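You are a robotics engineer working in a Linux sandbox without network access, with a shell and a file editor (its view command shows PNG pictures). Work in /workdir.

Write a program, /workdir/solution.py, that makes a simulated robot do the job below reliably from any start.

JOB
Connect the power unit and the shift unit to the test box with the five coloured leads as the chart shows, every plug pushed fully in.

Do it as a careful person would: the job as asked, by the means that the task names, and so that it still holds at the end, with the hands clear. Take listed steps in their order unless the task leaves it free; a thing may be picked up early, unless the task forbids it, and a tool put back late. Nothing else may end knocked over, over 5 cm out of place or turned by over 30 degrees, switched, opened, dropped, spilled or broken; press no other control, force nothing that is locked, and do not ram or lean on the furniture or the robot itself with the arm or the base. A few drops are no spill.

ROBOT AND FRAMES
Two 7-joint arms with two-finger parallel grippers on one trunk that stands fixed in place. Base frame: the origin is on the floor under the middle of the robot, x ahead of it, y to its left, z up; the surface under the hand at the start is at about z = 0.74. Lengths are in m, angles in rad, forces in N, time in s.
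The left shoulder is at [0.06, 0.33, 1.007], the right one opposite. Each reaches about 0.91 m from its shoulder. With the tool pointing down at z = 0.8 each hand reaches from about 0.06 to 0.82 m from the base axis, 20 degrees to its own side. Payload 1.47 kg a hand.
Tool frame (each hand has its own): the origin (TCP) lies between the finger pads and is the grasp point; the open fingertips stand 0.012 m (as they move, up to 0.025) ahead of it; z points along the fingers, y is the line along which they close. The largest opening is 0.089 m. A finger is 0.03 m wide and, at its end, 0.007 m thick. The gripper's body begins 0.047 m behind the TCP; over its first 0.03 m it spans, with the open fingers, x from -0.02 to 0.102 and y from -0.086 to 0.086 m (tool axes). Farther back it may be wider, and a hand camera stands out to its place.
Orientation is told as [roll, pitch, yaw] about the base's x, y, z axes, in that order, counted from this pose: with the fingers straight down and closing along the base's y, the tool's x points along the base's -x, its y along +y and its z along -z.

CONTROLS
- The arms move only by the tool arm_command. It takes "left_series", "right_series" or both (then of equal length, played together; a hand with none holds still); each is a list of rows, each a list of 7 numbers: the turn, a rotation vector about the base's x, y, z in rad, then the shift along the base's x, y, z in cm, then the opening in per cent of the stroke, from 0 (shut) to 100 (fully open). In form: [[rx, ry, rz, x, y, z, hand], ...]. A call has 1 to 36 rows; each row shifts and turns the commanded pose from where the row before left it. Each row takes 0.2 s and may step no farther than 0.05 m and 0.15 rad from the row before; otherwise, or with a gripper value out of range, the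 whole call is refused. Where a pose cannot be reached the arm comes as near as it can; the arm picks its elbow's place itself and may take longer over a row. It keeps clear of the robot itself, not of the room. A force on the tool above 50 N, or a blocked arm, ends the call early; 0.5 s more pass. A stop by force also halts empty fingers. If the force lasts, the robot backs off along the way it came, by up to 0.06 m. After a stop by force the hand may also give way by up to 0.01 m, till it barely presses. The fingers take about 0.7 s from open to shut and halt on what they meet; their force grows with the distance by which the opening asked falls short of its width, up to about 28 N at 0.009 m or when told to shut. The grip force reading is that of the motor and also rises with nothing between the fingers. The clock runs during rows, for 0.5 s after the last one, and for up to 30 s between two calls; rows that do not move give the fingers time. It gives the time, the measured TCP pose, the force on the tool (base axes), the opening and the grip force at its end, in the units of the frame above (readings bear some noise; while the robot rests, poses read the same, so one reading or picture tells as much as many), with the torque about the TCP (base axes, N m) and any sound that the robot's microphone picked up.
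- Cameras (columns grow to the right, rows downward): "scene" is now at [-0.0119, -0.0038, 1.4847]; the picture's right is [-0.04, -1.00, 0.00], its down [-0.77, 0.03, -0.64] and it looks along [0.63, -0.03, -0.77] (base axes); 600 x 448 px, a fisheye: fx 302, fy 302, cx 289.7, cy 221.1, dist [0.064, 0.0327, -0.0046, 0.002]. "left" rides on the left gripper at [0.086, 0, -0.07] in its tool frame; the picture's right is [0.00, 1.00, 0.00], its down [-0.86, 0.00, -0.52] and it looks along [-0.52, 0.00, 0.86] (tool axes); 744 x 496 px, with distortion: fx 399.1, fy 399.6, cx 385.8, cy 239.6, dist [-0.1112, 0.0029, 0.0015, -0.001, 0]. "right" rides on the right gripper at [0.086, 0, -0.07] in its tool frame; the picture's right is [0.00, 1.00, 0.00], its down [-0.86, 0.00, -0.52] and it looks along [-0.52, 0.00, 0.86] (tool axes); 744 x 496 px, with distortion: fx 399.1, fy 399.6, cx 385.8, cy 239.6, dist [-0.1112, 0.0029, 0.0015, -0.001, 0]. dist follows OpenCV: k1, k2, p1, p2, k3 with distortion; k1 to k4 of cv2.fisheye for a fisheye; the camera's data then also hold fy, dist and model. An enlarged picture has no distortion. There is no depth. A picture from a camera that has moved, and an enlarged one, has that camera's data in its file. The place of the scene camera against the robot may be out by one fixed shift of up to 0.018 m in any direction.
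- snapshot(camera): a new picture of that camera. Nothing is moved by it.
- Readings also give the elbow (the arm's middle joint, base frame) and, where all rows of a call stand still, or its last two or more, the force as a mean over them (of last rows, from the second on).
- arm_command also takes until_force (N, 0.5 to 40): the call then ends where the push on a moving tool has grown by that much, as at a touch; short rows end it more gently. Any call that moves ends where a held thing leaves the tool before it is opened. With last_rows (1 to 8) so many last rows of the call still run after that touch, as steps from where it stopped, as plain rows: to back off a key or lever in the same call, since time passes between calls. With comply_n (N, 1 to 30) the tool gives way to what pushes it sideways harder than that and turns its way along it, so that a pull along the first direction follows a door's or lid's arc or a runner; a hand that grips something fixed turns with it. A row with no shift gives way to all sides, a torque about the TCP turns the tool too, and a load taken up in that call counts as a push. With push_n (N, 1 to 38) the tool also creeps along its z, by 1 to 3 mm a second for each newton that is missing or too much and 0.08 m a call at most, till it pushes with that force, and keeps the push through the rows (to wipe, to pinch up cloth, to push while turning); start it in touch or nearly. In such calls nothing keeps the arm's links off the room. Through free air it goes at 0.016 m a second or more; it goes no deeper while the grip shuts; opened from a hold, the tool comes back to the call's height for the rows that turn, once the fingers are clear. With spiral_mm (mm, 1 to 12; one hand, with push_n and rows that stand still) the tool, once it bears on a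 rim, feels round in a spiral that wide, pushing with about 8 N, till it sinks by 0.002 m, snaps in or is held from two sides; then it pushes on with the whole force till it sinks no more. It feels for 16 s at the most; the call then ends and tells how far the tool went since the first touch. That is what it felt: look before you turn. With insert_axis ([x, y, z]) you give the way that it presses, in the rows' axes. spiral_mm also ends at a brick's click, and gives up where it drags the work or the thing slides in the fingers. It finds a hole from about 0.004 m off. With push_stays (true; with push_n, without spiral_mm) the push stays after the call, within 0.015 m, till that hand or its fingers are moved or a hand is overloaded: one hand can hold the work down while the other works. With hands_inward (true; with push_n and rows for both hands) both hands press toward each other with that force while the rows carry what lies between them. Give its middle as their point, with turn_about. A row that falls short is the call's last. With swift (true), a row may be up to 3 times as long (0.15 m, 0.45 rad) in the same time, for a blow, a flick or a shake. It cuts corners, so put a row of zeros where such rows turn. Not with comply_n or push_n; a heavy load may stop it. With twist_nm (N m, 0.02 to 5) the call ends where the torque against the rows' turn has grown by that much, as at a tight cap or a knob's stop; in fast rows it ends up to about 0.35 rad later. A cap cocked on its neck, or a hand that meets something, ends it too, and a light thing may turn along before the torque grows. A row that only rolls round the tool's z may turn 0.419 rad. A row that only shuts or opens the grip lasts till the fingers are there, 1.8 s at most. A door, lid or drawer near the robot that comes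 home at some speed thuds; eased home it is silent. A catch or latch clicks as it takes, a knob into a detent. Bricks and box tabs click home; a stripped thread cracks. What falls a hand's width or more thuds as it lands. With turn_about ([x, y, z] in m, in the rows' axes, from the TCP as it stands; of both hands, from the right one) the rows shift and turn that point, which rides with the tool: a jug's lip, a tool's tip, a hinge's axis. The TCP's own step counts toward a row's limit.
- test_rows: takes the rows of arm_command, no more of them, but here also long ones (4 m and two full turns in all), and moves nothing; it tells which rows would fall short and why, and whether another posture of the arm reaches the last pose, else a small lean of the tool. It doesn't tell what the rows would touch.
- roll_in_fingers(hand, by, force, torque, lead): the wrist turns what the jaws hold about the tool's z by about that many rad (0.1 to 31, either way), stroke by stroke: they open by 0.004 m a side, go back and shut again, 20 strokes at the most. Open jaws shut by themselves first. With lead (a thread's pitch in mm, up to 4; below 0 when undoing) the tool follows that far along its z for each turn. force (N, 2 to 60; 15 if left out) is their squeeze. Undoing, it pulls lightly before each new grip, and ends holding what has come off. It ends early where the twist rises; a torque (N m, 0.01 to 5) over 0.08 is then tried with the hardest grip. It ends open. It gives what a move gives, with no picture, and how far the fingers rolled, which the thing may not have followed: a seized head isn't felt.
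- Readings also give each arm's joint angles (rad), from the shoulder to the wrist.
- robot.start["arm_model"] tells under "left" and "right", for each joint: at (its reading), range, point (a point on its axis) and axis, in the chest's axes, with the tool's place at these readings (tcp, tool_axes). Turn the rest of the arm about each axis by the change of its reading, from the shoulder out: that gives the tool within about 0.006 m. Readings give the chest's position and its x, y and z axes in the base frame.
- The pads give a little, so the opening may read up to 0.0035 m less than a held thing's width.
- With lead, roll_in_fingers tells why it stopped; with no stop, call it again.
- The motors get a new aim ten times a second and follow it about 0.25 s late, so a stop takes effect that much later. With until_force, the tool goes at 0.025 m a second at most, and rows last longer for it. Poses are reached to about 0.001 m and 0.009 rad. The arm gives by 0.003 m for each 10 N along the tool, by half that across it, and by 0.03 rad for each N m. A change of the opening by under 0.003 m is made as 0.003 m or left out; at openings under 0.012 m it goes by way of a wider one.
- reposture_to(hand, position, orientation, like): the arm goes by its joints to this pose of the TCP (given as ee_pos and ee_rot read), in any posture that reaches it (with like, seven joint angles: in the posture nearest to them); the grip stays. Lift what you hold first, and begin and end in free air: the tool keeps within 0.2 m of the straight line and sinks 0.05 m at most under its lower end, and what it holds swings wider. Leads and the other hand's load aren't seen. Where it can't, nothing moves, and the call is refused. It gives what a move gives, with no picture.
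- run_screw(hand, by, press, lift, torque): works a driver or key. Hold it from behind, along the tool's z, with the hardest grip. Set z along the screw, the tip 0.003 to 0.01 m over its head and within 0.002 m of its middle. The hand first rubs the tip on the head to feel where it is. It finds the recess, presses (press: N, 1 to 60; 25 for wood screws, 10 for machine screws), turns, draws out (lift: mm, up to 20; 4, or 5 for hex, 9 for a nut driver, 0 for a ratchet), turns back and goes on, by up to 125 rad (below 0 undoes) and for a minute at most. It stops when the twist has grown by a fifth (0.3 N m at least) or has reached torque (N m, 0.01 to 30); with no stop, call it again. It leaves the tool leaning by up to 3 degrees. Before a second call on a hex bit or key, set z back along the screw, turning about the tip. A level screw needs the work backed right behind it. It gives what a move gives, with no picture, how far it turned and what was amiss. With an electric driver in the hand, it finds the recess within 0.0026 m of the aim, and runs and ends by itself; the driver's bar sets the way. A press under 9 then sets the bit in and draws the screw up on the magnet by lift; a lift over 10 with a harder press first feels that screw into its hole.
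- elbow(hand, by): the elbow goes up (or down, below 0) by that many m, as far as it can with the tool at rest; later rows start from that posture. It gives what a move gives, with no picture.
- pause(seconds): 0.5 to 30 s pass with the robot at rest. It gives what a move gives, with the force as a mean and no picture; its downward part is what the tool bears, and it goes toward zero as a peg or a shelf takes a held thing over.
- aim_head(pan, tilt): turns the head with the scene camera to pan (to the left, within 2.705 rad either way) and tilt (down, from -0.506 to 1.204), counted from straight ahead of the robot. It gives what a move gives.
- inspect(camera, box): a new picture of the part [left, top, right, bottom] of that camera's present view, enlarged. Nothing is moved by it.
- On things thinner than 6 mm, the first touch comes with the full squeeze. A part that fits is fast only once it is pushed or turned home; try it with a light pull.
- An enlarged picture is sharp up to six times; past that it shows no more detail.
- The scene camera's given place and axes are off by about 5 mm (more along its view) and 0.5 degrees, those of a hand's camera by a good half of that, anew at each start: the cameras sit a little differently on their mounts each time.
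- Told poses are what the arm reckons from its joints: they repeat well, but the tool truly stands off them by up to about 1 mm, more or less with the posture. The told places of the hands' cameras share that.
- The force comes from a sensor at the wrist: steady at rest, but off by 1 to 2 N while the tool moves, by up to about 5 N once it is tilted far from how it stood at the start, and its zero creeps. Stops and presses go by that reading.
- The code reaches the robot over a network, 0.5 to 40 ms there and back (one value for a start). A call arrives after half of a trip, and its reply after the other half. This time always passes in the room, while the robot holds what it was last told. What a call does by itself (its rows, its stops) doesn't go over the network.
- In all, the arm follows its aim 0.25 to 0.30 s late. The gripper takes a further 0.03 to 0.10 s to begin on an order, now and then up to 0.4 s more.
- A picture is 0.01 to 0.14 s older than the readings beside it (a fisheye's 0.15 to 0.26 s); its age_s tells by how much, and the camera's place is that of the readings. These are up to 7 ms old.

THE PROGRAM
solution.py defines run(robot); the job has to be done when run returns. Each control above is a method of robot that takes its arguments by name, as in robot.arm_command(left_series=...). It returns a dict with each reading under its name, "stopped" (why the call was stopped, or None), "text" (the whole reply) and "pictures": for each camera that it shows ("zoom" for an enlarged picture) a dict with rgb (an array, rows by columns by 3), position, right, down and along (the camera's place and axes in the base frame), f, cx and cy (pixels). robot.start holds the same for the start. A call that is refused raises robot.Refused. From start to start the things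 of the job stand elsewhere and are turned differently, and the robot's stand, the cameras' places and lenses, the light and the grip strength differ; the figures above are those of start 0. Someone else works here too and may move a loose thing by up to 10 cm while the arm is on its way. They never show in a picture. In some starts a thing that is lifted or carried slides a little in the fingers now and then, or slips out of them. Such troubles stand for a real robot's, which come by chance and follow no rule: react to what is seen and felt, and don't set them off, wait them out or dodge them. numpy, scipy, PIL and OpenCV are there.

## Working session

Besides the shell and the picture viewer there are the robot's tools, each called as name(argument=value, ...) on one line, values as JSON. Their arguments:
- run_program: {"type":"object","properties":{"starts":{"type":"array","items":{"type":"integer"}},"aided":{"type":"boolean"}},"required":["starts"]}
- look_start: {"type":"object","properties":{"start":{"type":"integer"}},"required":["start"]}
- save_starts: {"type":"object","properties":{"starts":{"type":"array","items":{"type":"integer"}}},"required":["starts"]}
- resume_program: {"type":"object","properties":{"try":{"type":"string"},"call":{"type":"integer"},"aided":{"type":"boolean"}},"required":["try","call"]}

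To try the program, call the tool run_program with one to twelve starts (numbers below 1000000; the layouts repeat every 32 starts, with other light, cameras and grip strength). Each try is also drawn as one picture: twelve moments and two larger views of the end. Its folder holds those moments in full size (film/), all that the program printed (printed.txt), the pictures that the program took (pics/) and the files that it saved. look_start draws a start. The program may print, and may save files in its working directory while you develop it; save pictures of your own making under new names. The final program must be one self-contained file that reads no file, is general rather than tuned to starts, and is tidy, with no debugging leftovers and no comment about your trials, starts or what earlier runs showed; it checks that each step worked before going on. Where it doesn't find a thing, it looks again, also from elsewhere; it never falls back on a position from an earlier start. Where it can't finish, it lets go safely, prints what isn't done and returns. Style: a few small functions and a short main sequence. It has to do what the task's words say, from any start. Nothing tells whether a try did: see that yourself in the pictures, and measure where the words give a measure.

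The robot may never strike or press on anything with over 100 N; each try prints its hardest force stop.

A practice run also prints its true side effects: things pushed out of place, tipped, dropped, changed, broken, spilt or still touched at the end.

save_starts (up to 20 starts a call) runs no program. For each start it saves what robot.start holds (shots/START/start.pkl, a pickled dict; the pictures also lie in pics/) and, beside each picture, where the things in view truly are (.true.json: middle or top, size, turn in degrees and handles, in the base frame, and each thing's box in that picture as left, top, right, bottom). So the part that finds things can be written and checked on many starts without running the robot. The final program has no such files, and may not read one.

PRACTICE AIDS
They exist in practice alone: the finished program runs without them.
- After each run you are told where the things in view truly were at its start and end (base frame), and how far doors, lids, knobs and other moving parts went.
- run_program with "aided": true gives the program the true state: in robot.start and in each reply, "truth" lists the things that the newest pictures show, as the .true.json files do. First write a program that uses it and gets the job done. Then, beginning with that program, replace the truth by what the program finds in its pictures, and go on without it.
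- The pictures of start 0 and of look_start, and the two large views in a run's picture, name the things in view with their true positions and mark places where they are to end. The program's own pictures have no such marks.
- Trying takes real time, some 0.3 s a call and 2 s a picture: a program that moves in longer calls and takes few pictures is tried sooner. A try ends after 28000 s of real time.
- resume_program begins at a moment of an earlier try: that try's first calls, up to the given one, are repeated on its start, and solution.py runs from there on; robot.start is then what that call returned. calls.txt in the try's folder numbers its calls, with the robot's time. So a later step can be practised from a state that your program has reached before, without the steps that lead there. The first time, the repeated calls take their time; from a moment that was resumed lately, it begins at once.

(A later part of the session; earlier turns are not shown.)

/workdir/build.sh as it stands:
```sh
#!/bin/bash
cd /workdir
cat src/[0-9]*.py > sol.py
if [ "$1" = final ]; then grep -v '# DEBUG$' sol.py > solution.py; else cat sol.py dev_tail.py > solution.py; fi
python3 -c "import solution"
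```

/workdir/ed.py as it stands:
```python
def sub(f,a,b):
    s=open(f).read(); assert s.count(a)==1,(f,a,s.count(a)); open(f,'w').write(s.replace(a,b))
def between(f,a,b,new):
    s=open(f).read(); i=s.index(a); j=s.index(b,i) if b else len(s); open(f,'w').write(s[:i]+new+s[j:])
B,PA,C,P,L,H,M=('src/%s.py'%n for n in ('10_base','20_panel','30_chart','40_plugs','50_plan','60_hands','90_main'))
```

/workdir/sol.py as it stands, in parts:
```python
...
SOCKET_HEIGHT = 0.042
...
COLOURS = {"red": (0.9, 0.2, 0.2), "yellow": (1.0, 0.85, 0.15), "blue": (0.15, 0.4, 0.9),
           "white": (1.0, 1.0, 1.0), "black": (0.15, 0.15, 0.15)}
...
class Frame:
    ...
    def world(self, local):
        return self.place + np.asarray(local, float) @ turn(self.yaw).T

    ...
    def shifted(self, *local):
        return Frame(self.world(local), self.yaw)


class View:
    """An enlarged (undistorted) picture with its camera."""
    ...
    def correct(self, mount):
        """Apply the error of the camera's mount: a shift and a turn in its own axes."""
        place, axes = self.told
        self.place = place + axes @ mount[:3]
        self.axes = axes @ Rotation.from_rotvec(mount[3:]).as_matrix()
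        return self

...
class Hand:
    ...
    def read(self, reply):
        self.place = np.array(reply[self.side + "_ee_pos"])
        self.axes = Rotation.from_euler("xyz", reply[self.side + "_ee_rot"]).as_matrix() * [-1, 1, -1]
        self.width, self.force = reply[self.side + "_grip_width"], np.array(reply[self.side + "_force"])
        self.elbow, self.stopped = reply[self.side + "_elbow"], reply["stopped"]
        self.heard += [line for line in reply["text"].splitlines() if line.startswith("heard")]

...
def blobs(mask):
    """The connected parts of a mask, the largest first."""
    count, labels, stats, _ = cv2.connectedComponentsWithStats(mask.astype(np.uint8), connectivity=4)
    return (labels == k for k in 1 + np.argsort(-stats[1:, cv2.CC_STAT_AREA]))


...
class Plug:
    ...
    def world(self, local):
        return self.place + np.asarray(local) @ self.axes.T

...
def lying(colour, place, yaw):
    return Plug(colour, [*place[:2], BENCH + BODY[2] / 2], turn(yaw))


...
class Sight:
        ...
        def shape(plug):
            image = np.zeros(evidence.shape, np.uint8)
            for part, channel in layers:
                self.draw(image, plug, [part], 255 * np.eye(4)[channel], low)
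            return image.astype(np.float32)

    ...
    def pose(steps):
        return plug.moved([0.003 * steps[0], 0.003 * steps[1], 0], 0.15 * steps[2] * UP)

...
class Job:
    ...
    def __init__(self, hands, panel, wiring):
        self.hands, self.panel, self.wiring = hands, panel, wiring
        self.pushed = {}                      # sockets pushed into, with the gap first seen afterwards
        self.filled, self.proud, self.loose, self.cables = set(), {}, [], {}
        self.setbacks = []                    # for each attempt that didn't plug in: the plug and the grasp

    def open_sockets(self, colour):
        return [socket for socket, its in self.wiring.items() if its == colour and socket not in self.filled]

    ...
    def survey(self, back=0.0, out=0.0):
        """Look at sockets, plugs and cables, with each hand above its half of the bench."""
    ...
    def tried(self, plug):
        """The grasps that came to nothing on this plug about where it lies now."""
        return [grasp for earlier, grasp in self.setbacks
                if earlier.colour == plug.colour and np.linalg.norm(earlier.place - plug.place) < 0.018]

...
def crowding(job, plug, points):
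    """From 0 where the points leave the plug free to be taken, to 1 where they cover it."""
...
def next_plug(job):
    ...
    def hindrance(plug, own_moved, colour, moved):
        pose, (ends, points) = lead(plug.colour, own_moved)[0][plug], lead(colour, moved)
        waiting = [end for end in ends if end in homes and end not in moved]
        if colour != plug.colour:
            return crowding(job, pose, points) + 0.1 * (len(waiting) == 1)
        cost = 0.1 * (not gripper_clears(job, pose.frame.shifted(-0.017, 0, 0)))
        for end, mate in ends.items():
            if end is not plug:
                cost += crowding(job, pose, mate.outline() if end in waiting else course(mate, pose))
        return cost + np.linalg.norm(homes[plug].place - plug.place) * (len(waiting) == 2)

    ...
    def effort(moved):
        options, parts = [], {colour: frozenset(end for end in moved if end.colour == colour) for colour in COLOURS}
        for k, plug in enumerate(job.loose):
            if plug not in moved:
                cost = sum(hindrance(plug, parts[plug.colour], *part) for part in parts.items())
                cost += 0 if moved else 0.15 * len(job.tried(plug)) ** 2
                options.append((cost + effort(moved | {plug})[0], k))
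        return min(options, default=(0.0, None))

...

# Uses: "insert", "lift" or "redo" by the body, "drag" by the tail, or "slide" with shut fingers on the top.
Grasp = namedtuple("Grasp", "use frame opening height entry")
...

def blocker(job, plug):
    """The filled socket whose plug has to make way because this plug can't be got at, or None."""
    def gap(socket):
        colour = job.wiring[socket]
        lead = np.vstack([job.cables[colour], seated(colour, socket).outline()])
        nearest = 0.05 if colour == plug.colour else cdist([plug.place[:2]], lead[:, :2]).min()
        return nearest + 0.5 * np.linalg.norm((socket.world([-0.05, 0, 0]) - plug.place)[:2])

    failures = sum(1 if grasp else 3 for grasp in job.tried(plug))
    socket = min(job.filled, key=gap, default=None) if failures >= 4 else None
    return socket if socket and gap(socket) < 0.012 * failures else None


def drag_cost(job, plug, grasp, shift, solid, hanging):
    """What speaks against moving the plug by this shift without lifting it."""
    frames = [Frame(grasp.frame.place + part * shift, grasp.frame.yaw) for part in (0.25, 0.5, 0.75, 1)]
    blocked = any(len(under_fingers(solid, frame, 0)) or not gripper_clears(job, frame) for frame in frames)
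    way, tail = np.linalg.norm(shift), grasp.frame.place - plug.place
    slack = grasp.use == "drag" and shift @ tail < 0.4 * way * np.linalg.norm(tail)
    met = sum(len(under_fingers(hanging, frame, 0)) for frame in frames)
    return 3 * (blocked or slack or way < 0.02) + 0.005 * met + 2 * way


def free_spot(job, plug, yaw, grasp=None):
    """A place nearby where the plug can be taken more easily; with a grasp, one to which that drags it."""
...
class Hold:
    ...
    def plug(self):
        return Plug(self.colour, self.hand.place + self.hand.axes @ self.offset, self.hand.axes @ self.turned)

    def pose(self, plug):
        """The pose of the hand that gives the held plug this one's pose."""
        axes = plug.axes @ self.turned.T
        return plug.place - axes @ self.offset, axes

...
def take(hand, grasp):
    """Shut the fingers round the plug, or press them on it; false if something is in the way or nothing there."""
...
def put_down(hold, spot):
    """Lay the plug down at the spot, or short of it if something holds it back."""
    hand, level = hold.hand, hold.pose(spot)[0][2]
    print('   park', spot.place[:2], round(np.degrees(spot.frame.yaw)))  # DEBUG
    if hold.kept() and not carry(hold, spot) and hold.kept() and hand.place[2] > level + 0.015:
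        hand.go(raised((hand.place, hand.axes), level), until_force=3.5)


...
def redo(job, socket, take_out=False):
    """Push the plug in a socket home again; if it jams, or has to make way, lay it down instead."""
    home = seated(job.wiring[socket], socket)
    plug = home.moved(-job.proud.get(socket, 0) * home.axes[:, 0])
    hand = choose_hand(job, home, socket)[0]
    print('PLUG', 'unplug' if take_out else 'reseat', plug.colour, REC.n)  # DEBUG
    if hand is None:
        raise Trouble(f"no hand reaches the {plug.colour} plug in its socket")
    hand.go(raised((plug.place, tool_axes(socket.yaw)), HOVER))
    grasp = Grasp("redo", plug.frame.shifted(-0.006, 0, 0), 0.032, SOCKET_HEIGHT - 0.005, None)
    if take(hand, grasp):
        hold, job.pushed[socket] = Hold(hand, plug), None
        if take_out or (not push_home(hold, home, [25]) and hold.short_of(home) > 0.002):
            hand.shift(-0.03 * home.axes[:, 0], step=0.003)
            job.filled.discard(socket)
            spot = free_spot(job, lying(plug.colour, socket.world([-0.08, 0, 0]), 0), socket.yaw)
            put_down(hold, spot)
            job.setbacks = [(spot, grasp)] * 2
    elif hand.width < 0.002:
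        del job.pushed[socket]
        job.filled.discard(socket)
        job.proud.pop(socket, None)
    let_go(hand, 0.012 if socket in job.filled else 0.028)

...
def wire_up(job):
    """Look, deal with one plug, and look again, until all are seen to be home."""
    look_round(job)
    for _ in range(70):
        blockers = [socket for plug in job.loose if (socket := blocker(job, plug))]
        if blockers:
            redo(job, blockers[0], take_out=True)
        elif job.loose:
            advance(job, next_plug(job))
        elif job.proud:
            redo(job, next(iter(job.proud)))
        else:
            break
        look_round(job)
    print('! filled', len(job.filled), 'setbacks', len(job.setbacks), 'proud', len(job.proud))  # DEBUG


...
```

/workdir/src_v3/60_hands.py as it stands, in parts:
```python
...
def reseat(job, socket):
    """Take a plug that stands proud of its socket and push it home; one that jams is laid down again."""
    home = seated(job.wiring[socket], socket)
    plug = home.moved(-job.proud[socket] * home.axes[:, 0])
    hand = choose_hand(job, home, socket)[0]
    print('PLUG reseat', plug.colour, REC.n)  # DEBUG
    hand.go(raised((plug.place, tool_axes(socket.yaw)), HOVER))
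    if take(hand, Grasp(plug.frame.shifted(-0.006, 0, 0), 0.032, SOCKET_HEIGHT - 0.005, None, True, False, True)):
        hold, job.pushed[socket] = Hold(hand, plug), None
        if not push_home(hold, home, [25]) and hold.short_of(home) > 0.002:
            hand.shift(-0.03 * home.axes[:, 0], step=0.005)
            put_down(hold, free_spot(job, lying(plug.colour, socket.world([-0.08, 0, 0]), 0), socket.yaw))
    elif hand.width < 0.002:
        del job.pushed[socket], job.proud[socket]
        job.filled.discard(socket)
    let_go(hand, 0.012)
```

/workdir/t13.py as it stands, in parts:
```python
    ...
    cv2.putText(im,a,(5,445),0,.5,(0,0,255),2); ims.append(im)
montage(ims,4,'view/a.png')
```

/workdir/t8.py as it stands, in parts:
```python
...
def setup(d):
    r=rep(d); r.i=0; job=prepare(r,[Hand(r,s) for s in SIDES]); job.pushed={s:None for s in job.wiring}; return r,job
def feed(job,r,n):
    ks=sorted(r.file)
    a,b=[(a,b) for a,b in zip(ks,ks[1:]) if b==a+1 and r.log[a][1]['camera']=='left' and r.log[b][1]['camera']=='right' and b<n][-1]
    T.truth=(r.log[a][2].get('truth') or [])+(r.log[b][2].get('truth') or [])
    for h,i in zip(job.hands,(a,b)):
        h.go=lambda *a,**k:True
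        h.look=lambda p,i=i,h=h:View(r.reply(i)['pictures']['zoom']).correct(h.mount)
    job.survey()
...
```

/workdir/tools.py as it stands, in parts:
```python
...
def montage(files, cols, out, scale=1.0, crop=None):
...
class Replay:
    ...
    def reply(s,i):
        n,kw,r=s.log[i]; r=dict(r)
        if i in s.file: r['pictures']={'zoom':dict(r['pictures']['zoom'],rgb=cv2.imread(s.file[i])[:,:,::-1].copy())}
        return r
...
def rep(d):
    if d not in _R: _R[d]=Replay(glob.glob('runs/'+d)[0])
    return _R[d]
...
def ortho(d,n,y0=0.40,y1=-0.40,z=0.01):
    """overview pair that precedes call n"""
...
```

run_program(starts=[34,82])

```text
start 34: the program ran to its end; ended at 568 s after 335 calls; force stops 0; side effects: none; picture: runs/034_start34/film.png
truly, at the start (base frame, m): red lead middle [0.385, 0.234, 0.743]; red plug middle [0.506, 0.215, 0.747], turned -112.0 degrees; red plug middle [0.485, 0.163, 0.747], turned -112.0 degrees; yellow lead middle [0.357, 0.09, 0.743]; yellow plug middle [0.48, 0.086, 0.747], turned -105.0 degrees; yellow plug middle [0.465, 0.032, 0.747], turned -105.0 degrees; blue lead middle [0.313, -0.031, 0.743]; blue plug middle [0.422, -0.089, 0.747], turned -105.0 degrees; blue plug middle [0.436, -0.034, 0.747], turned -105.0 degrees; white lead middle [0.315, -0.143, 0.743]; white plug middle [0.422, -0.203, 0.747], turned -106.0 degrees; white plug middle [0.438, -0.149, 0.747], turned -106.0 degrees; black lead middle [0.378, -0.326, 0.743]; black plug middle [0.497, -0.357, 0.747], turned -91.0 degrees; black plug middle [0.498, -0.301, 0.747], turned -91.0 degrees
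truly, at the end (base frame, m): red lead middle [0.407, 0.104, 0.768]; red plug middle [0.513, 0.213, 0.782], turned -89.0 degrees; red plug middle [0.513, -0.005, 0.782], turned -91.0 degrees; yellow lead middle [0.398, 0.098, 0.762]; yellow plug middle [0.513, 0.157, 0.782], turned -90.0 degrees; yellow plug middle [0.513, 0.04, 0.782], turned -90.0 degrees; blue lead middle [0.405, -0.147, 0.762]; blue plug middle [0.513, -0.244, 0.782], turned -91.0 degrees; blue plug middle [0.513, -0.05, 0.782], turned -89.0 degrees; white lead middle [0.415, -0.22, 0.767]; white plug middle [0.513, -0.345, 0.781], turned -90.0 degrees; white plug middle [0.513, -0.095, 0.782], turned -89.0 degrees; black lead middle [0.4, -0.218, 0.763]; black plug middle [0.513, -0.295, 0.782], turned -90.0 degrees; black plug middle [0.513, -0.14, 0.782], turned -89.0 degrees
All five leads are connected.

start 82: the program ran to its end; ended at 1450 s after 759 calls; force stops 1, the hardest at 50 N; side effects: none; picture: runs/034_start82/film.png
truly, at the start (base frame, m): red lead middle [0.315, 0.358, 0.743]; red plug middle [0.432, 0.393, 0.747], turned -86.0 degrees; red plug middle [0.436, 0.337, 0.747], turned -86.0 degrees; yellow lead middle [0.303, 0.163, 0.744]; yellow plug middle [0.417, 0.234, 0.747], turned -69.0 degrees; yellow plug middle [0.41, 0.174, 0.747], turned -61.0 degrees; blue lead middle [0.345, 0.1, 0.745]; blue plug middle [0.474, 0.077, 0.747], turned -89.0 degrees; blue plug middle [0.455, 0.131, 0.747], turned -93.0 degrees; white lead middle [0.348, 0.027, 0.745]; white plug middle [0.43, -0.065, 0.747], turned -127.0 degrees; white plug middle [0.462, -0.021, 0.747], turned -124.0 degrees; black lead middle [0.343, -0.161, 0.743];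 black plug middle [0.455, -0.212, 0.747], turned -101.0 degrees; black plug middle [0.466, -0.157, 0.747], turned -101.0 degrees
truly, at the end (base frame, m): red lead middle [0.409, 0.254, 0.763]; red plug middle [0.513, 0.363, 0.782], turned -90.0 degrees; red plug middle [0.513, 0.145, 0.782], turned -90.0 degrees; yellow lead middle [0.398, 0.246, 0.763]; yellow plug middle [0.513, 0.307, 0.782], turned -90.0 degrees; yellow plug middle [0.513, 0.19, 0.782], turned -90.0 degrees; blue lead middle [0.408, -0.007, 0.764]; blue plug middle [0.513, -0.095, 0.782], turned -90.0 degrees; blue plug middle [0.513, 0.1, 0.782], turned -90.0 degrees; white lead middle [0.416, -0.068, 0.769]; white plug middle [0.513, -0.195, 0.782], turned -90.0 degrees; white plug middle [0.512, 0.055, 0.782], turned -88.0 degrees; black lead middle [0.407, -0.04, 0.766]; black plug middle [0.512, -0.144, 0.782], turned -93.0 degrees; black plug middle [0.513, 0.01, 0.782], turned -90.0 degrees
All five leads are connected.
```

```bash
cd /workdir && grep -n -i "50 N\|limit" runs/034_start82/calls.txt | cut -c1-400; sed -n 50,56p runs/034_start82/calls.txt | cut -c1-250; ./build.sh
```

```text
50 66.5 s arm_command
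51 70.1 s arm_command
52 70.1 s inspect
53 79.6 s arm_command
54 79.6 s inspect
55 80.8 s arm_command
56 84.3 s arm_command
```

run_program(starts=[82,114], aided=true)

```text
start 82: the program ran to its end; ended at 543 s after 312 calls; force stops 0; side effects: none; picture: runs/035_start82/film.png
truly, at the start (base frame, m): red lead middle [0.315, 0.358, 0.743]; red plug middle [0.432, 0.393, 0.747], turned -86.0 degrees; red plug middle [0.436, 0.337, 0.747], turned -86.0 degrees; yellow lead middle [0.303, 0.163, 0.744]; yellow plug middle [0.417, 0.234, 0.747], turned -69.0 degrees; yellow plug middle [0.41, 0.174, 0.747], turned -61.0 degrees; blue lead middle [0.345, 0.1, 0.745]; blue plug middle [0.474, 0.077, 0.747], turned -89.0 degrees; blue plug middle [0.455, 0.131, 0.747], turned -93.0 degrees; white lead middle [0.348, 0.027, 0.745]; white plug middle [0.43, -0.065, 0.747], turned -127.0 degrees; white plug middle [0.462, -0.021, 0.747], turned -124.0 degrees; black lead middle [0.343, -0.161, 0.743]; black plug middle [0.455, -0.212, 0.747], turned -101.0 degrees; black plug middle [0.466, -0.157, 0.747], turned -101.0 degrees
truly, at the end (base frame, m): red lead middle [0.409, 0.254, 0.763]; red plug middle [0.513, 0.363, 0.782], turned -90.0 degrees; red plug middle [0.513, 0.145, 0.782], turned -91.0 degrees; yellow lead middle [0.419, 0.187, 0.763]; yellow plug middle [0.513, 0.307, 0.782], turned -90.0 degrees; yellow plug middle [0.506, 0.139, 0.756], turned -79.0 degrees; blue lead middle [0.411, -0.008, 0.765]; blue plug middle [0.513, -0.095, 0.782], turned -90.0 degrees; blue plug middle [0.513, 0.1, 0.782], turned -90.0 degrees; white lead middle [0.416, -0.062, 0.769]; white plug middle [0.513, -0.195, 0.782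], turned -90.0 degrees; white plug middle [0.513, 0.055, 0.782], turned -90.0 degrees; black lead middle [0.4, -0.069, 0.762]; black plug middle [0.513, -0.145, 0.782], turned -90.0 degrees; black plug middle [0.513, 0.01, 0.782], turned -89.0 degrees
! filled 9 setbacks 4 proud 0

start 114: the program ran to its end; ended at 621 s after 349 calls; force stops 0; side effects: none; picture: runs/035_start114/film.png
truly, at the start (base frame, m): red lead middle [0.315, 0.358, 0.743]; red plug middle [0.433, 0.393, 0.747], turned -87.0 degrees; red plug middle [0.436, 0.337, 0.747], turned -87.0 degrees; yellow lead middle [0.303, 0.163, 0.744]; yellow plug middle [0.418, 0.233, 0.747], turned -69.0 degrees; yellow plug middle [0.41, 0.173, 0.747], turned -61.0 degrees; blue lead middle [0.345, 0.1, 0.745]; blue plug middle [0.474, 0.077, 0.747], turned -89.0 degrees; blue plug middle [0.455, 0.131, 0.747], turned -93.0 degrees; white lead middle [0.348, 0.026, 0.745]; white plug middle [0.43, -0.065, 0.747], turned -127.0 degrees; white plug middle [0.462, -0.021, 0.747], turned -124.0 degrees; black lead middle [0.343, -0.161, 0.743]; black plug middle [0.455, -0.212, 0.747], turned -101.0 degrees; black plug middle [0.466, -0.157, 0.747], turned -101.0 degrees
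truly, at the end (base frame, m): red lead middle [0.41, 0.254, 0.76]; red plug middle [0.513, 0.363, 0.782], turned -89.0 degrees; red plug middle [0.513, 0.145, 0.782], turned -90.0 degrees; yellow lead middle [0.444, 0.19, 0.778]; yellow plug middle [0.513, 0.307, 0.782], turned -89.0 degrees; yellow plug middle [0.513, 0.19, 0.782], turned 90.0 degrees; blue lead middle [0.413, -0.001, 0.764]; blue plug middle [0.513, -0.095, 0.782], turned -89.0 degrees; blue plug middle [0.513, 0.101, 0.782], turned -92.0 degrees; white lead middle [0.417, -0.061, 0.767]; white plug middle [0.513, -0.195, 0.782], turned -91.0 degrees; white plug middle [0.513, 0.055, 0.782], turned -89.0 degrees; black lead middle [0.4, -0.067, 0.762]; black plug middle [0.513, -0.145, 0.782], turned -90.0 degrees; black plug middle [0.513, 0.01, 0.782], turned -90.0 degrees
! filled 10 setbacks 4 proud 0
```

```bash
cd /workdir && python3 brief.py 035 | cut -c1-330; grep -v check runs/035_start82/log.txt | tail -28 | cut -c1-160; ls runs/035_start82/pics | grep png | tail -12 | tr '\n' ' '; cat tools.py
```

```text
== runs/035_start114
5 white right [-0.099 -0.161] -36 -> -0.296 149 | swept [0.5 0.8] None
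7 yellow left [-0.065  0.008] 58 -> 0.091 194 | close [19.8 9.3] -0.5 0.8 d=[-10.5 -2.9 24. ] dyaw=1 tilt=85
9 yellow left [-0.065  0.008] 59 -> 0.091 225 | close [19.6 9.1] -0.8 0.8 d=[-10.1 -2.9 24. ] dyaw=1 tilt=85
10 unplug blue 235 | park [0.395 0.099] 0 | check blue -41.3 -53.4 0.0 d=[-112.1 27.2 -30.8] dyaw=16 tilt=88
11 blue left [-0.132  0.026] 18 -> -0.0 251 | close [2.3 0.2] -1.1 0.85 d=[-0.5 -2.3 3. ] dyaw=-1 tilt=88 | grasp (73, 11.0, 0.0, False, 'lift') | width 0.021 | check blue -52.7 -64.9 0.0 d=[-114.1 36.2 -30.8] dyaw=23 tilt=88
12 blue left [-0.133  0.034] 24 -> -0.0 266 | close [2.5 0.5] -1.0 0.85 d=[-0.6 -2.1 3. ] dyaw=-0 tilt=88 | grasp (84, 19.0, -0.0, [0.0, 0.0], 'lift') | swept [-0. 0.] None | park [0.418 0.110] 23 | check blue -43.3 -18.3 -0.02 d=[-89.1 26.2 -31.8] dyaw=21 tilt=88
13 blue left [-0.107  0.025] 22 -> -0.0 285 | close [1.2 1.2] -0.3 0.85 d=[-1. -2.8 2. ] dyaw=-0 tilt=88 | fit -2 1.0 0.0 d=[-0.2 -0.9 0.5] dyaw=-0 tilt=87 | fit -3 1.0 0.4 d=[ 0.2 -0.5 0.6] dyaw=0 tilt=87 | pushed 22 [-4.6 0.2 1.8] [] 0.018 it sank and bears again, or is held from two sides | pushed 28 [0.1 0.4 0.8] ['heard: sn
14 yellow left [-0.161  0.040] 72 -> 0.206 307 | close [-0.5 1.3] -0.1 0.77 d=[-0. -2.5 0. ] dyaw=-0 tilt=90
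15 yellow left [-0.208  0.083] 124 -> 0.091 328 | close [0.7 1.7] 6.4 0.77 d=[-2.3 -1.3 2. ] dyaw=178 tilt=80 | fit -10 0.82 2.8 d=[-2. -0.7 2.1] dyaw=-180 tilt=80 | fit 1 1.0 -1.2 d=[-0. 0.4 0.3] dyaw=-180 tilt=91 | All five leads are connected.
== runs/035_start82
1 blue left [-0.055  0.045] 27 -> 0.0 65 | carry the held thing left the tool [0.480 0.1 0.832] [0.480 0.099 0.801] 0.0 | park [0.468 0.107] 27
2 yellow left [-0.070  0.023] 46 -> 0.09 82 | fit 18 0.77 1.6 d=[1.3 1.4 2.4] dyaw=-0 tilt=110 | park [0.428 0.124] 0 | carry [0.412 0.123 0.776] [0.412 0.124 0.770] 0.018
5 yellow left [-0.019   0.044] 56 -> 0.09 143 | close [8.2 1.8] -17.4 0.69 d=[-7.8 0.7 8. ] dyaw=-13 tilt=66 | grasp (102, -9.0, 0.0, False, 'slide') | down 0.005 
6 yellow left [-0.017  0.035] 54 -> 0.09 157 | close [9.4 3.5] -16.1 0.67 d=[-8.8 -0. 9. ] dyaw=-32 tilt=65 | grasp (142, -9.0, -0.0, False, 'slide') | down 0.005 
10 white right [-0.096 -0.163] -34 -> -0.295 234 | swept [0.3 0.2] None | fit 6 0.98 -1.6 d=[-0.6 0. -0.4] dyaw=-1 tilt=94 | fit 7 0.96 -2.0 d=[-0.1 0.2 -0.7] dyaw=0 tilt=94
12 red left [-0.093  0.269] 59 -> 0.262 279 | Not done: leads not fully connected: yellow.
   fit 6 0.98 -1.6 truth d=[-0.6  0.  -0.4] dyaw=-1 tilt=94
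   fit 7 0.96 -2.0 truth d=[-0.1  0.2 -0.7] dyaw=0 tilt=94
   pushed 22 [1.  0.7 0.8] ['heard: snap'] 0.0181 stopped in row 2 (right hand): it sank and bears again, or is held from two sides; the commanded pose is now t
   loose red [-0.0986  0.2915] 4 0.78 truth d=[1.4 1.9 0. ] dyaw=0 tilt=90
   loose red [-0.095   0.2359] 4 0.78 truth d=[1.7 1.4 0. ] dyaw=-0 tilt=90
   loose yellow [-0.0186  0.0324] 52 0.61 truth d=[0.3 3.8 9. ] dyaw=-43 tilt=64
   effort (np.float64(2.9622371998659816), 1)
PLUG red left [-0.095   0.2359] 4 -> 0.045 258  
   close [0.9 0.1] -0.5 0.85 truth d=[0.9 1.3 0. ] dyaw=0 tilt=90
   grasp (0, -5.0, 0.0, False, 'ok')
   down 0.0002 None
   width 0.0181
   fit -2 1.0 1.2 truth d=[0.4 0.9 0.1] dyaw=-1 tilt=90
   fit -3 1.0 2.0 truth d=[1.1 0.4 0.9] dyaw=-0 tilt=91
   pushed 22 [-0.   0.4  0.5] ['heard: snap'] 0.0181 stopped in row 2 (left hand): it sank and bears again, or is held from two sides; the commanded pose is now
   loose red [-0.0934  0.2694] 59 0.73 truth d=[ 3.  -0.5  0. ] dyaw=-0 tilt=90
   effort (np.float64(0.0), 0)
PLUG red left [-0.0934  0.2694] 59 -> 0.262 279  
   close [ 1.3 -1. ] -0.6 0.85 truth d=[1.7 0.5 0. ] dyaw=0 tilt=90
   grasp (0, -5.0, 0.0, False, 'ok')
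   down 0.0003 None
   width 0.0181
   fit -3 1.0 1.6 truth d=[ 1.3  0.3 -0.2] dyaw=0 tilt=90
   fit 0 1.0 1.2 truth d=[0.5 0.7 0.8] dyaw=1 tilt=90
   pushed 22 [ 1.   0.3 -0.1] ['heard: snap'] 0.0181 stopped in row 2 (left hand): it sank and bears again, or is held from two sides; the commanded pose is now
! filled 9 setbacks 4 proud 0
Not done: leads not fully connected: yellow.
cpu 12.710665538
328_zoom.png 330_zoom.png 338_zoom.png 339_zoom.png 340_zoom.png 341_zoom.png 344_zoom.png 345_zoom.png 348_zoom.png 349_zoom.png 352_zoom.png 353_zoom.png import cv2, numpy as np, glob, json
def montage(files, cols, out, scale=1.0, crop=None):
    ims=[]
    for f in files:
        im=cv2.imread(f) if isinstance(f,str) else f
        if crop: im=im[crop[1]:crop[3],crop[0]:crop[2]]
        if scale!=1: im=cv2.resize(im,None,fx=scale,fy=scale,interpolation=cv2.INTER_AREA if scale<1 else cv2.INTER_CUBIC)
        ims.append(im)
    h=max(i.shape[0] for i in ims); w=max(i.shape[1] for i in ims)
    rows=(len(ims)+cols-1)//cols
    M=np.zeros((rows*h,cols*w,3),np.uint8)
    for k,i in enumerate(ims):
        if i.ndim==2: i=cv2.cvtColor(i,cv2.COLOR_GRAY2BGR)
        M[(k//cols)*h:(k//cols)*h+i.shape[0],(k%cols)*w:(k%cols)*w+i.shape[1]]=i
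    cv2.imwrite(out,M)
def load(f):
    p=json.load(open(f.replace('.png','.json')))
    p={k:(np.array(v) if isinstance(v,list) else v) for k,v in p.items()}
    p['rgb']=cv2.imread(f)[:,:,::-1].copy()
    return p
def ray(p,u,v,flip=False):
    if flip: u=p['rgb'].shape[1]-1-u; v=p['rgb'].shape[0]-1-v
    x=(u-p['cx'])/p['f']; y=(v-p['cy'])/p.get('fy',p['f'])
    if 'dist' in p:
        if p['model']=='fisheye': x,y=cv2.fisheye.undistortPoints(np.array([[[x,y]]]),np.eye(3),p['dist'])[0,0]
        else: x,y=cv2.undistortPoints(np.array([[[x,y]]]),np.eye(3),p['dist'])[0,0]
    d=p['along']+x*p['right']+y*p['down']
    return p['position'],d/np.linalg.norm(d)
def tri(rays):
    A=np.zeros((3,3));b=np.zeros(3)
    for o,d in rays:
        M=np.eye(3)-np.outer(d,d);A+=M;b+=M@o
    X=np.linalg.solve(A,b)
    return X,max(np.linalg.norm(np.cross(X-o,d)) for o,d in rays)
def onplane(r,ax,val):
    o,d=r; return o+d*(val-o[ax])/d[ax]
import pickle
class Replay:
    """Replays a recorded try (replies in order)."""
    class Refused(Exception): pass
    def __init__(s,d):
        s.start,s.log=pickle.load(open(d+'/rec.pkl','rb')); s.i=0
        s.files=sorted(glob.glob(d+'/pics/*zoom.png'),key=lambda f:int(f.split('/')[-1].split('_')[0])); k=0
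        s.file={}
        for i,(n,kw,r) in enumerate(s.log):
            if 'zoom' in r['pictures']: s.file[i]=s.files[k]; k+=1
    def reply(s,i):
        n,kw,r=s.log[i]; r=dict(r)
        if i in s.file: r['pictures']={'zoom':dict(r['pictures']['zoom'],rgb=cv2.imread(s.file[i])[:,:,::-1].copy())}
        return r
    def __getattr__(s,name):
        def call(**kw):
            if s.i>=len(s.log): raise EOFError
            n=s.log[s.i][0]
            if name=='reposture_to'!=n: raise s.Refused()
            assert n==name,(s.i,n,name)
            s.i+=1
            return s.reply(s.i-1)
        return call
def zooms(d): return sorted(glob.glob(d+'/pics/*zoom.png'),key=lambda f:int(f.split('/')[-1].split('_')[0]))
_R={}
def rep(d):
    if d not in _R: _R[d]=Replay(glob.glob('runs/'+d)[0])
    return _R[d]
def pic(d,n):
    """picture of call number n (1-based) or the next one"""
    r=rep(d); i=min(k for k in r.file if k>=n-1); return cv2.imread(r.file[i])[::-1,::-1].copy()
def ortho(d,n,y0=0.40,y1=-0.40,z=0.01):
    """overview pair that precedes call n"""
    from sol import View,Frame,lattice
    r=rep(d); ks=sorted(r.file)
    pairs=[(a,b) for a,b in zip(ks,ks[1:]) if b==a+1 and r.log[a][1]['camera']=='left' and r.log[b][1]['camera']=='right' and b<n]
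    vs=[View(r.reply(i)['pictures']['zoom']) for i in pairs[-1]]
    f=[View(r.reply(i)['pictures']['zoom']) for i in pairs[0]]
    mid=(f[0].place+f[1].place)/2; panel=Frame([mid[0]+0.12,mid[1],0.74],0); H=[]
    for v,ys in zip(vs,(np.arange(y0,0,-0.001),np.arange(0,y1,-0.001))):
        H.append(v.sample(v.rgb,panel.world(lattice(np.arange(0.02,-0.28,-0.001),ys,z)[:,:,0])))
    im=np.hstack(H).astype(np.uint8)[:,:,::-1].copy(); cv2.putText(im,'%s %d'%(d,n),(5,295),0,.6,(0,0,255),2); return im
```

```bash
cd /workdir && python3 - <<'EOF'
from tools import *
d='035_start82'; r=rep(d); ks=sorted(r.file)
L=[k for k in ks if r.log[k][1]['camera']=='left']
print(ks[-12:])
ims=[]
for k in [min(k for k in ks if k>=157)]+L[-5:]:
    im=cv2.imread(r.file[k])[::-1,::-1].copy(); s=520/im.shape[1]; im=cv2.resize(im,None,fx=s,fy=s,interpolation=cv2.INTER_AREA)[:380].copy(); cv2.putText(im,str(k),(5,25),0,.8,(0,0,255),2); ims.append(im)
montage(ims,3,'view/a.png')
EOF
```

```text
[285, 287, 294, 295, 296, 297, 300, 301, 304, 305, 308, 309]
```

View /workdir/view/a.png

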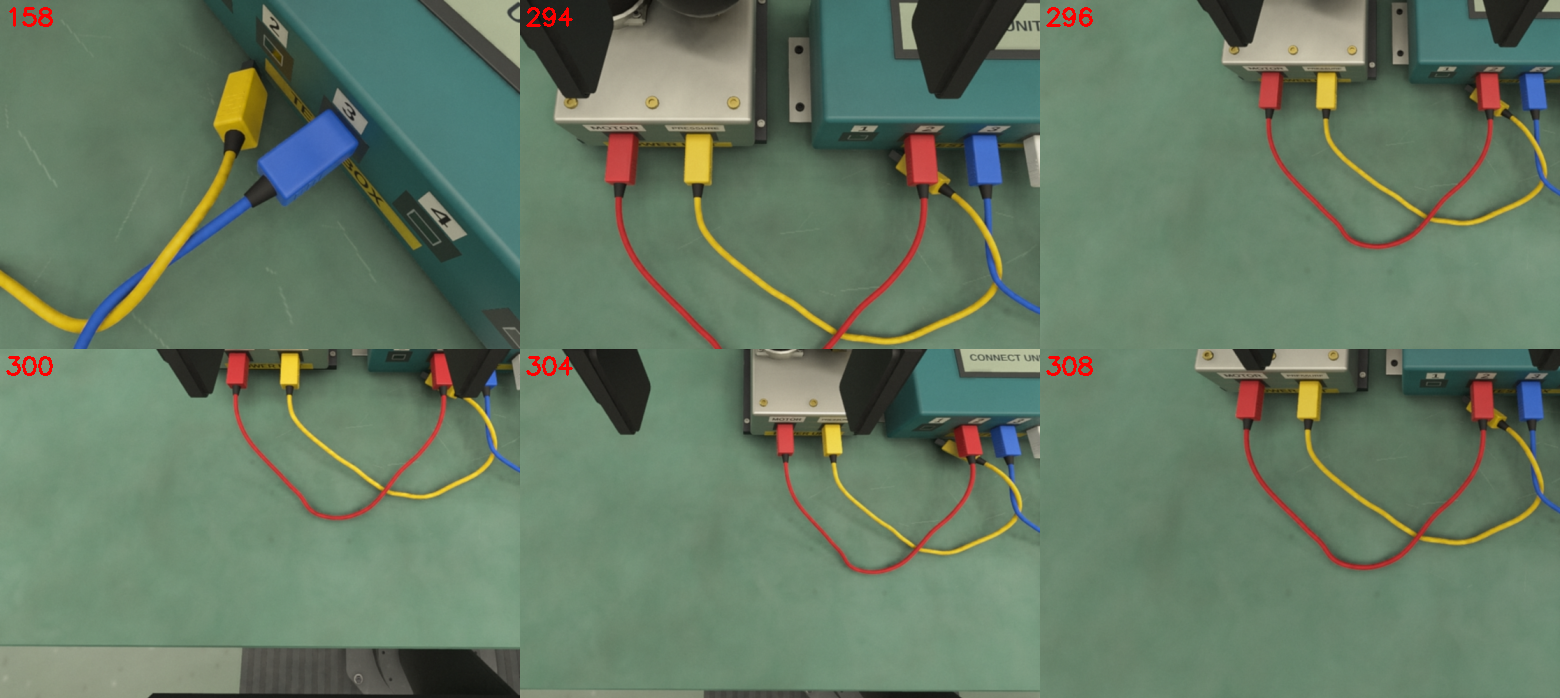

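```bash
cd /workdir && python3 - <<'EOF'
from tools import *
ims=[ortho(d,46,0.33,-0.37,0.004) for d in ('035_start82','030_start46','031_start38','033_start79','031_start36','030_start65')]
montage(ims,2,'view/a.png',1.1)
EOF
for d in 035_start82 035_start114 033_start50 030_start46 031_start38 033_start79 031_start36; do echo $d $(grep ^PLUG runs/$d/log.txt | head -8 | awk '{for(i=1;i<=NF;i++) if($i=="->") printf "%s(%s) ",$2,$(i+1)}'); done
```

```text
035_start82 blue(-0.195) blue(0.0) yellow(0.09) blue(0.0) yellow(0.207) yellow(0.09) yellow(0.09) white(-0.045)
035_start114 blue(-0.195) blue(-0.0) white(-0.045) black(-0.091) black(-0.245) white(-0.296) red(0.262) yellow(0.091)
033_start50 blue(-0.195) blue(-0.0) yellow(0.09) red(0.263) red(0.045) white(-0.045) black(-0.09) black(-0.245)
030_start46 black(-0.09) black(-0.245) blue(-0.195) blue(-0.0) white(-0.295) white(-0.045) white(-0.045) white(-0.045)
031_start38 white(-0.045) black(-0.091) black(-0.245) white(-0.295) blue(-0.195) blue(0.0) red(0.045) red(0.263)
033_start79 blue(0.0) blue(-0.194) white(-0.046) black(-0.091) black(-0.245) white(-0.296) white(-0.296) white(-0.296)
031_start36 white(-0.045) white(-0.295) black(-0.09) yellow(0.207) yellow(0.09) red(0.045) red(0.263) black(-0.09)Traceback (most recent call last):
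  File "<stdin>", line 2, in <module>
  File "/workdir/tools.py", line 73, in ortho
    vs=[View(r.reply(i)['pictures']['zoom']) for i in pairs[-1]]
                                                      ~~~~~^^^^
IndexError: list index out of range
```

View /workdir/view/a.png

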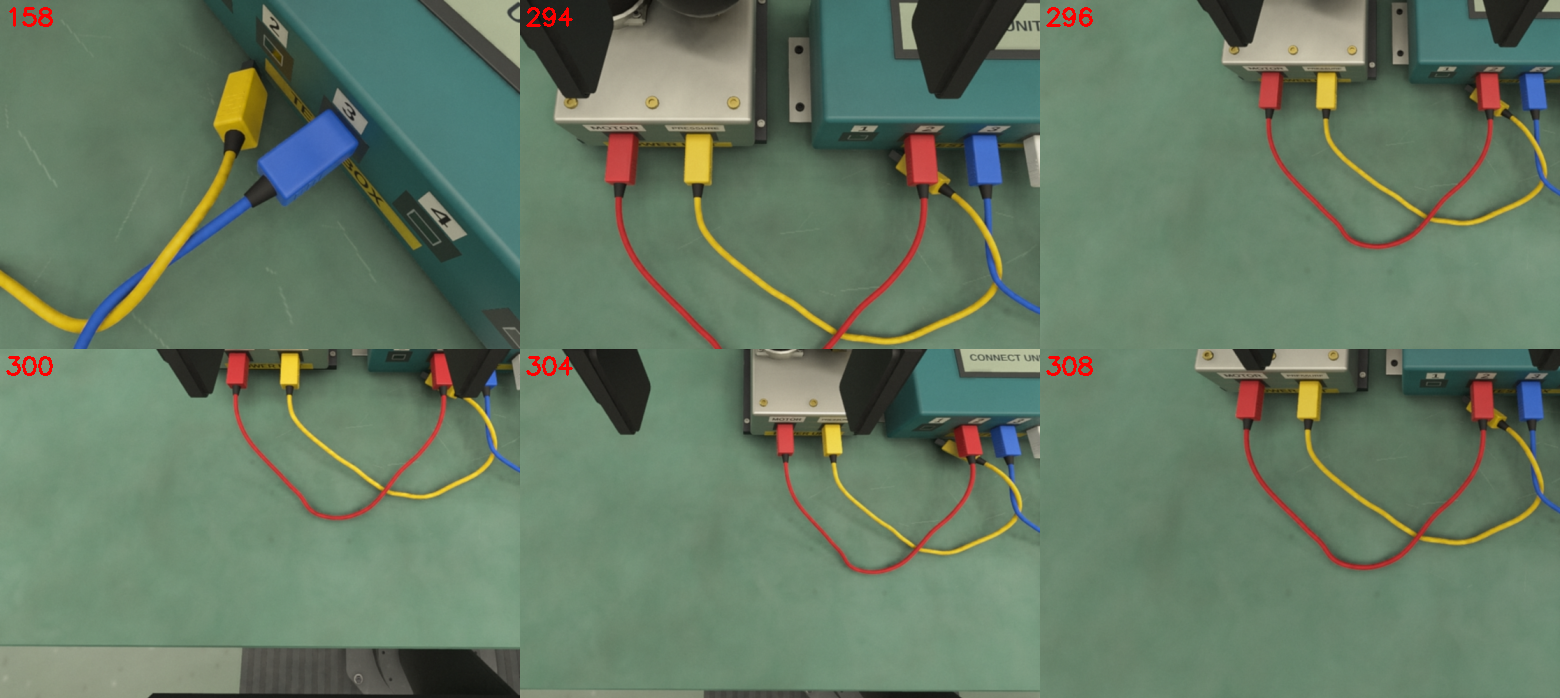

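```bash
cd /workdir && python3 - <<'EOF'
from tools import *
import re
ims=[]
for d in ('035_start82','030_start46','031_start38','033_start79','031_start36','030_start65'):
    n=int(re.search(r'PLUG .*-> \S+ (\d+)',open('runs/%s/log.txt'%d).read())[1])
    ims.append(ortho(d,n,0.33,-0.37,0.004))
montage(ims,2,'view/a.png',1.1)
EOF
```

```text
(no output)
```

View /workdir/view/a.png

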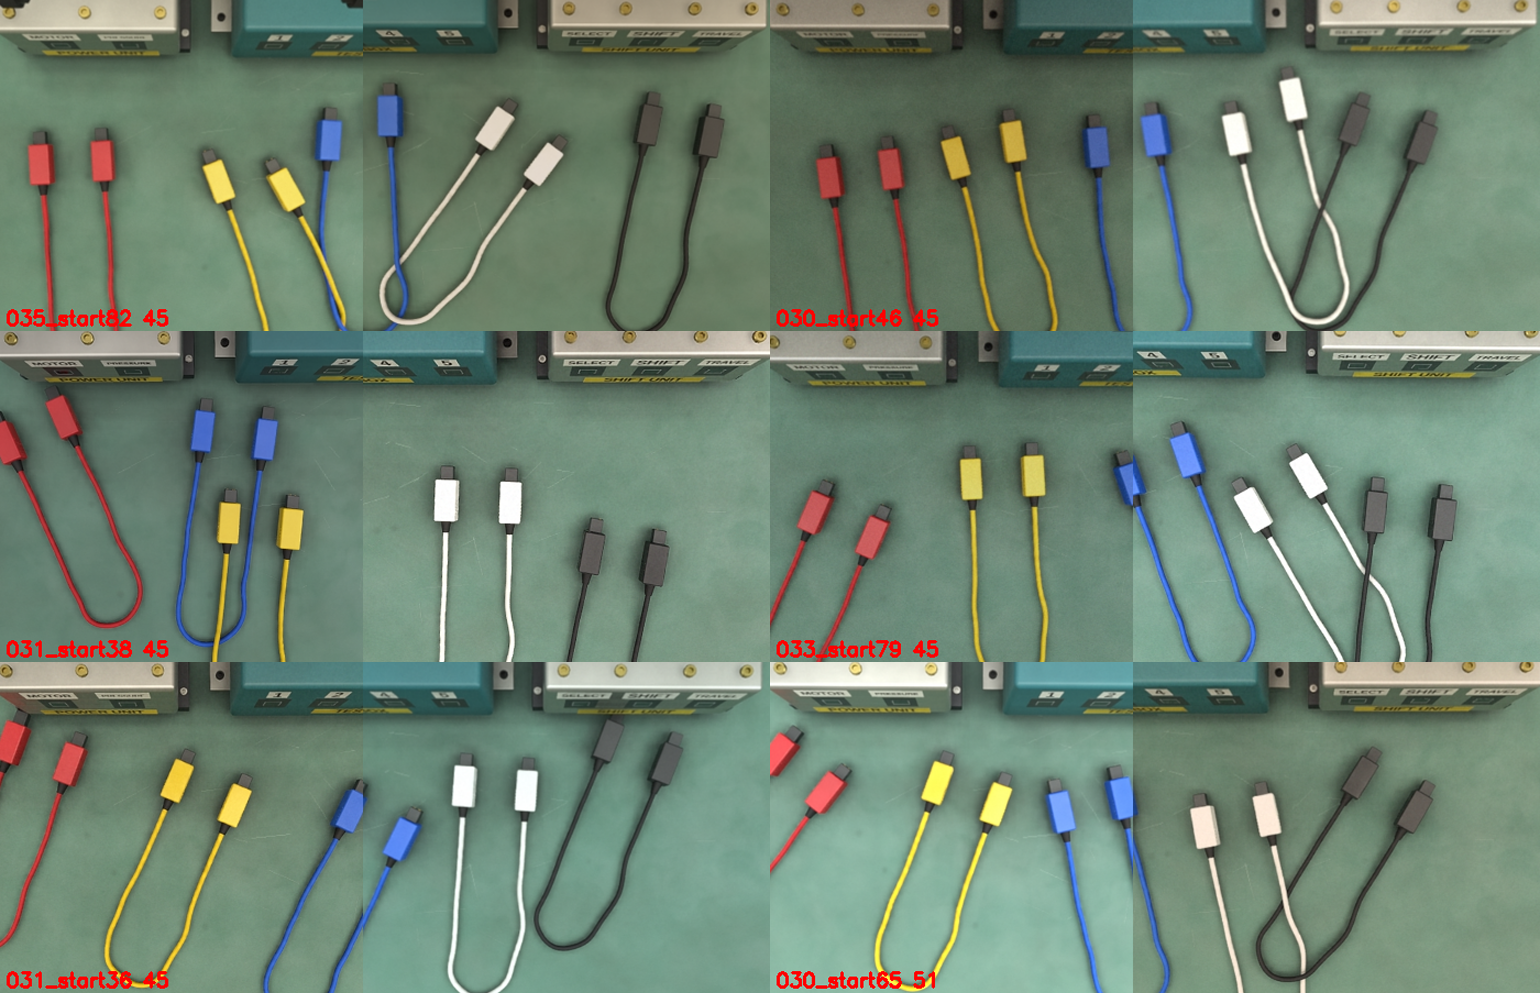

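```bash
cd /workdir && cat > /tmp/e.py <<'EOF'
from ed import *
sub(L,'''        self.setbacks = []                    # for each attempt that didn't plug in: the plug and the grasp
''','''        self.setbacks = []                    # for each attempt that didn't plug in: the plug and the grasp
        self.urgent = None                    # the colour of the lead for which another has last made way
''')
sub(L,'''            return crowding(job, pose, points) + 0.1 * (len(waiting) == 1)
''','''            buried = any(np.linalg.norm((homes[end].place - pose.place)[:2]) < 0.025 for end in moved)
            return crowding(job, pose, points) + 2 * buried + 0.1 * (len(waiting) == 1)
''')
sub(L,'''                cost += 0 if moved else 0.15 * len(job.tried(plug)) ** 2
''','''                cost += 0 if moved else 0.15 * len(job.tried(plug)) ** 2 - 2 * (plug.colour == job.urgent)
''')
s=open(L).read()
i=s.index('def blocker('); j=s.index('def drag_cost(')
blk=s[i:j]; s=s[:i]+s[j:]
s+='''

# ---------------------------------------------------------------- when a plug has to come out again

'''+blk+'''def cover(job, colour):
    """The filled socket under whose plug the most of this colour shows, or None."""
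    def showing(socket):
        return (np.linalg.norm((job.cables[colour] - socket.world([-0.02, 0, 0]))[:, :2], axis=1) < 0.03).sum()

    socket = max((socket for socket in job.filled if job.wiring[socket] != colour), key=showing, default=None)
    return socket if socket and showing(socket) > 10 else None


def obstruction(job):
    """The colour of a plug that is stuck or hidden and the socket to be emptied for it, or None."""
    stuck = [(plug.colour, blocker(job, plug)) for plug in job.loose]
    hidden = [(colour, cover(job, colour)) for colour in COLOURS if job.open_sockets(colour) and not job.loose]
    return next(((colour, socket) for colour, socket in stuck + hidden if socket), None)
'''
open(L,'w').write(s)
sub(H,'''    grasp = Grasp("redo", plug.frame.shifted(-0.006, 0, 0), 0.032, SOCKET_HEIGHT - 0.005, None)
    if take(hand, grasp):
''','''    if take(hand, Grasp("insert", plug.frame.shifted(-0.006, 0, 0), 0.032, SOCKET_HEIGHT - 0.005, None)):
''')
sub(H,'''            spot = free_spot(job, lying(plug.colour, socket.world([-0.08, 0, 0]), 0), socket.yaw)
            put_down(hold, spot)
            job.setbacks = [(spot, grasp)] * 2
''','''            put_down(hold, free_spot(job, lying(plug.colour, socket.world([-0.08, 0, 0]), 0), socket.yaw))
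''')
sub(L,'''# Uses: "insert", "lift" or "redo" by the body,''','''# Uses: "insert" or "lift" by the body,''')
sub(M,'''        blockers = [socket for plug in job.loose if (socket := blocker(job, plug))]
        if blockers:
            redo(job, blockers[0], take_out=True)
''','''        if found := obstruction(job):
            (job.urgent, socket), job.setbacks = found, []
            redo(job, socket, take_out=True)
''')
sub(B,'''    count, labels, stats, _ = cv2''','''    _, labels, stats, _ = cv2''') if 'count, labels' in open(B).read() else None
EOF
PYTHONPATH=.:$PYTHONPATH python3 /tmp/e.py && ./build.sh && cat > t18.py <<'EOF'
from t8 import *
d='035_start82'; r,job=setup(d)
with contextlib.redirect_stdout(io.StringIO()): feed(job,r,298)
print(len(job.filled),len(job.loose))
for n in (298,302,306,310):
    ks=sorted(r.file); a,b=[k for k in ks if k<n][-2:]
    for h,i in zip(job.hands,(a,b)): h.look=lambda p,i=i,h=h:View(r.reply(i)['pictures']['zoom']).correct(h.mount)
    job.survey(0.01,0)
    print(n,[(job.wiring[s],int((np.linalg.norm((job.cables['yellow'] - s.world([-0.02, 0, 0]))[:, :2], axis=1) < 0.03).sum())) for s in job.filled], obstruction(job))
EOF
python3 t18.py; python3 t8.py 035_start82:258 | head -1; grep -n "^PLUG" runs/035_start82/log.txt | tail -4; cat runs/035_start82/calls.txt | sed -n 292,296p
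```

```text
9 0
298 [('black', 0), ('blue', 41), ('yellow', 0), ('red', 7), ('white', 0), ('white', 0), ('blue', 0), ('red', 0), ('black', 0)] ('yellow', <solution.Frame object at 0x7fc0d7ff9190>)
302 [('black', 0), ('blue', 53), ('yellow', 0), ('red', 13), ('white', 0), ('white', 0), ('blue', 0), ('red', 0), ('black', 0)] ('yellow', <solution.Frame object at 0x7fc0d7ff9190>)
306 [('black', 0), ('blue', 29), ('yellow', 0), ('red', 27), ('white', 0), ('white', 0), ('blue', 0), ('red', 0), ('black', 0)] ('yellow', <solution.Frame object at 0x7fc0d7ff9190>)
310 [('black', 0), ('blue', 56), ('yellow', 0), ('red', 23), ('white', 0), ('white', 0), ('blue', 0), ('red', 0), ('black', 0)] ('yellow', <solution.Frame object at 0x7fc0d7ff9190>)
035_start82 258 7 3 next yellow [-0.019  0.032]
176:PLUG black right [-0.0713 -0.2965] -51 -> -0.245 213  
195:PLUG white right [-0.0962 -0.1634] -34 -> -0.295 234  
216:PLUG red left [-0.095   0.2359] 4 -> 0.045 258  
234:PLUG red left [-0.0934  0.2694] 59 -> 0.262 279  
292 522.2 s arm_command
293 523.5 s arm_command
294 526.5 s arm_command
295 526.5 s inspect
296 526.7 s inspect
```

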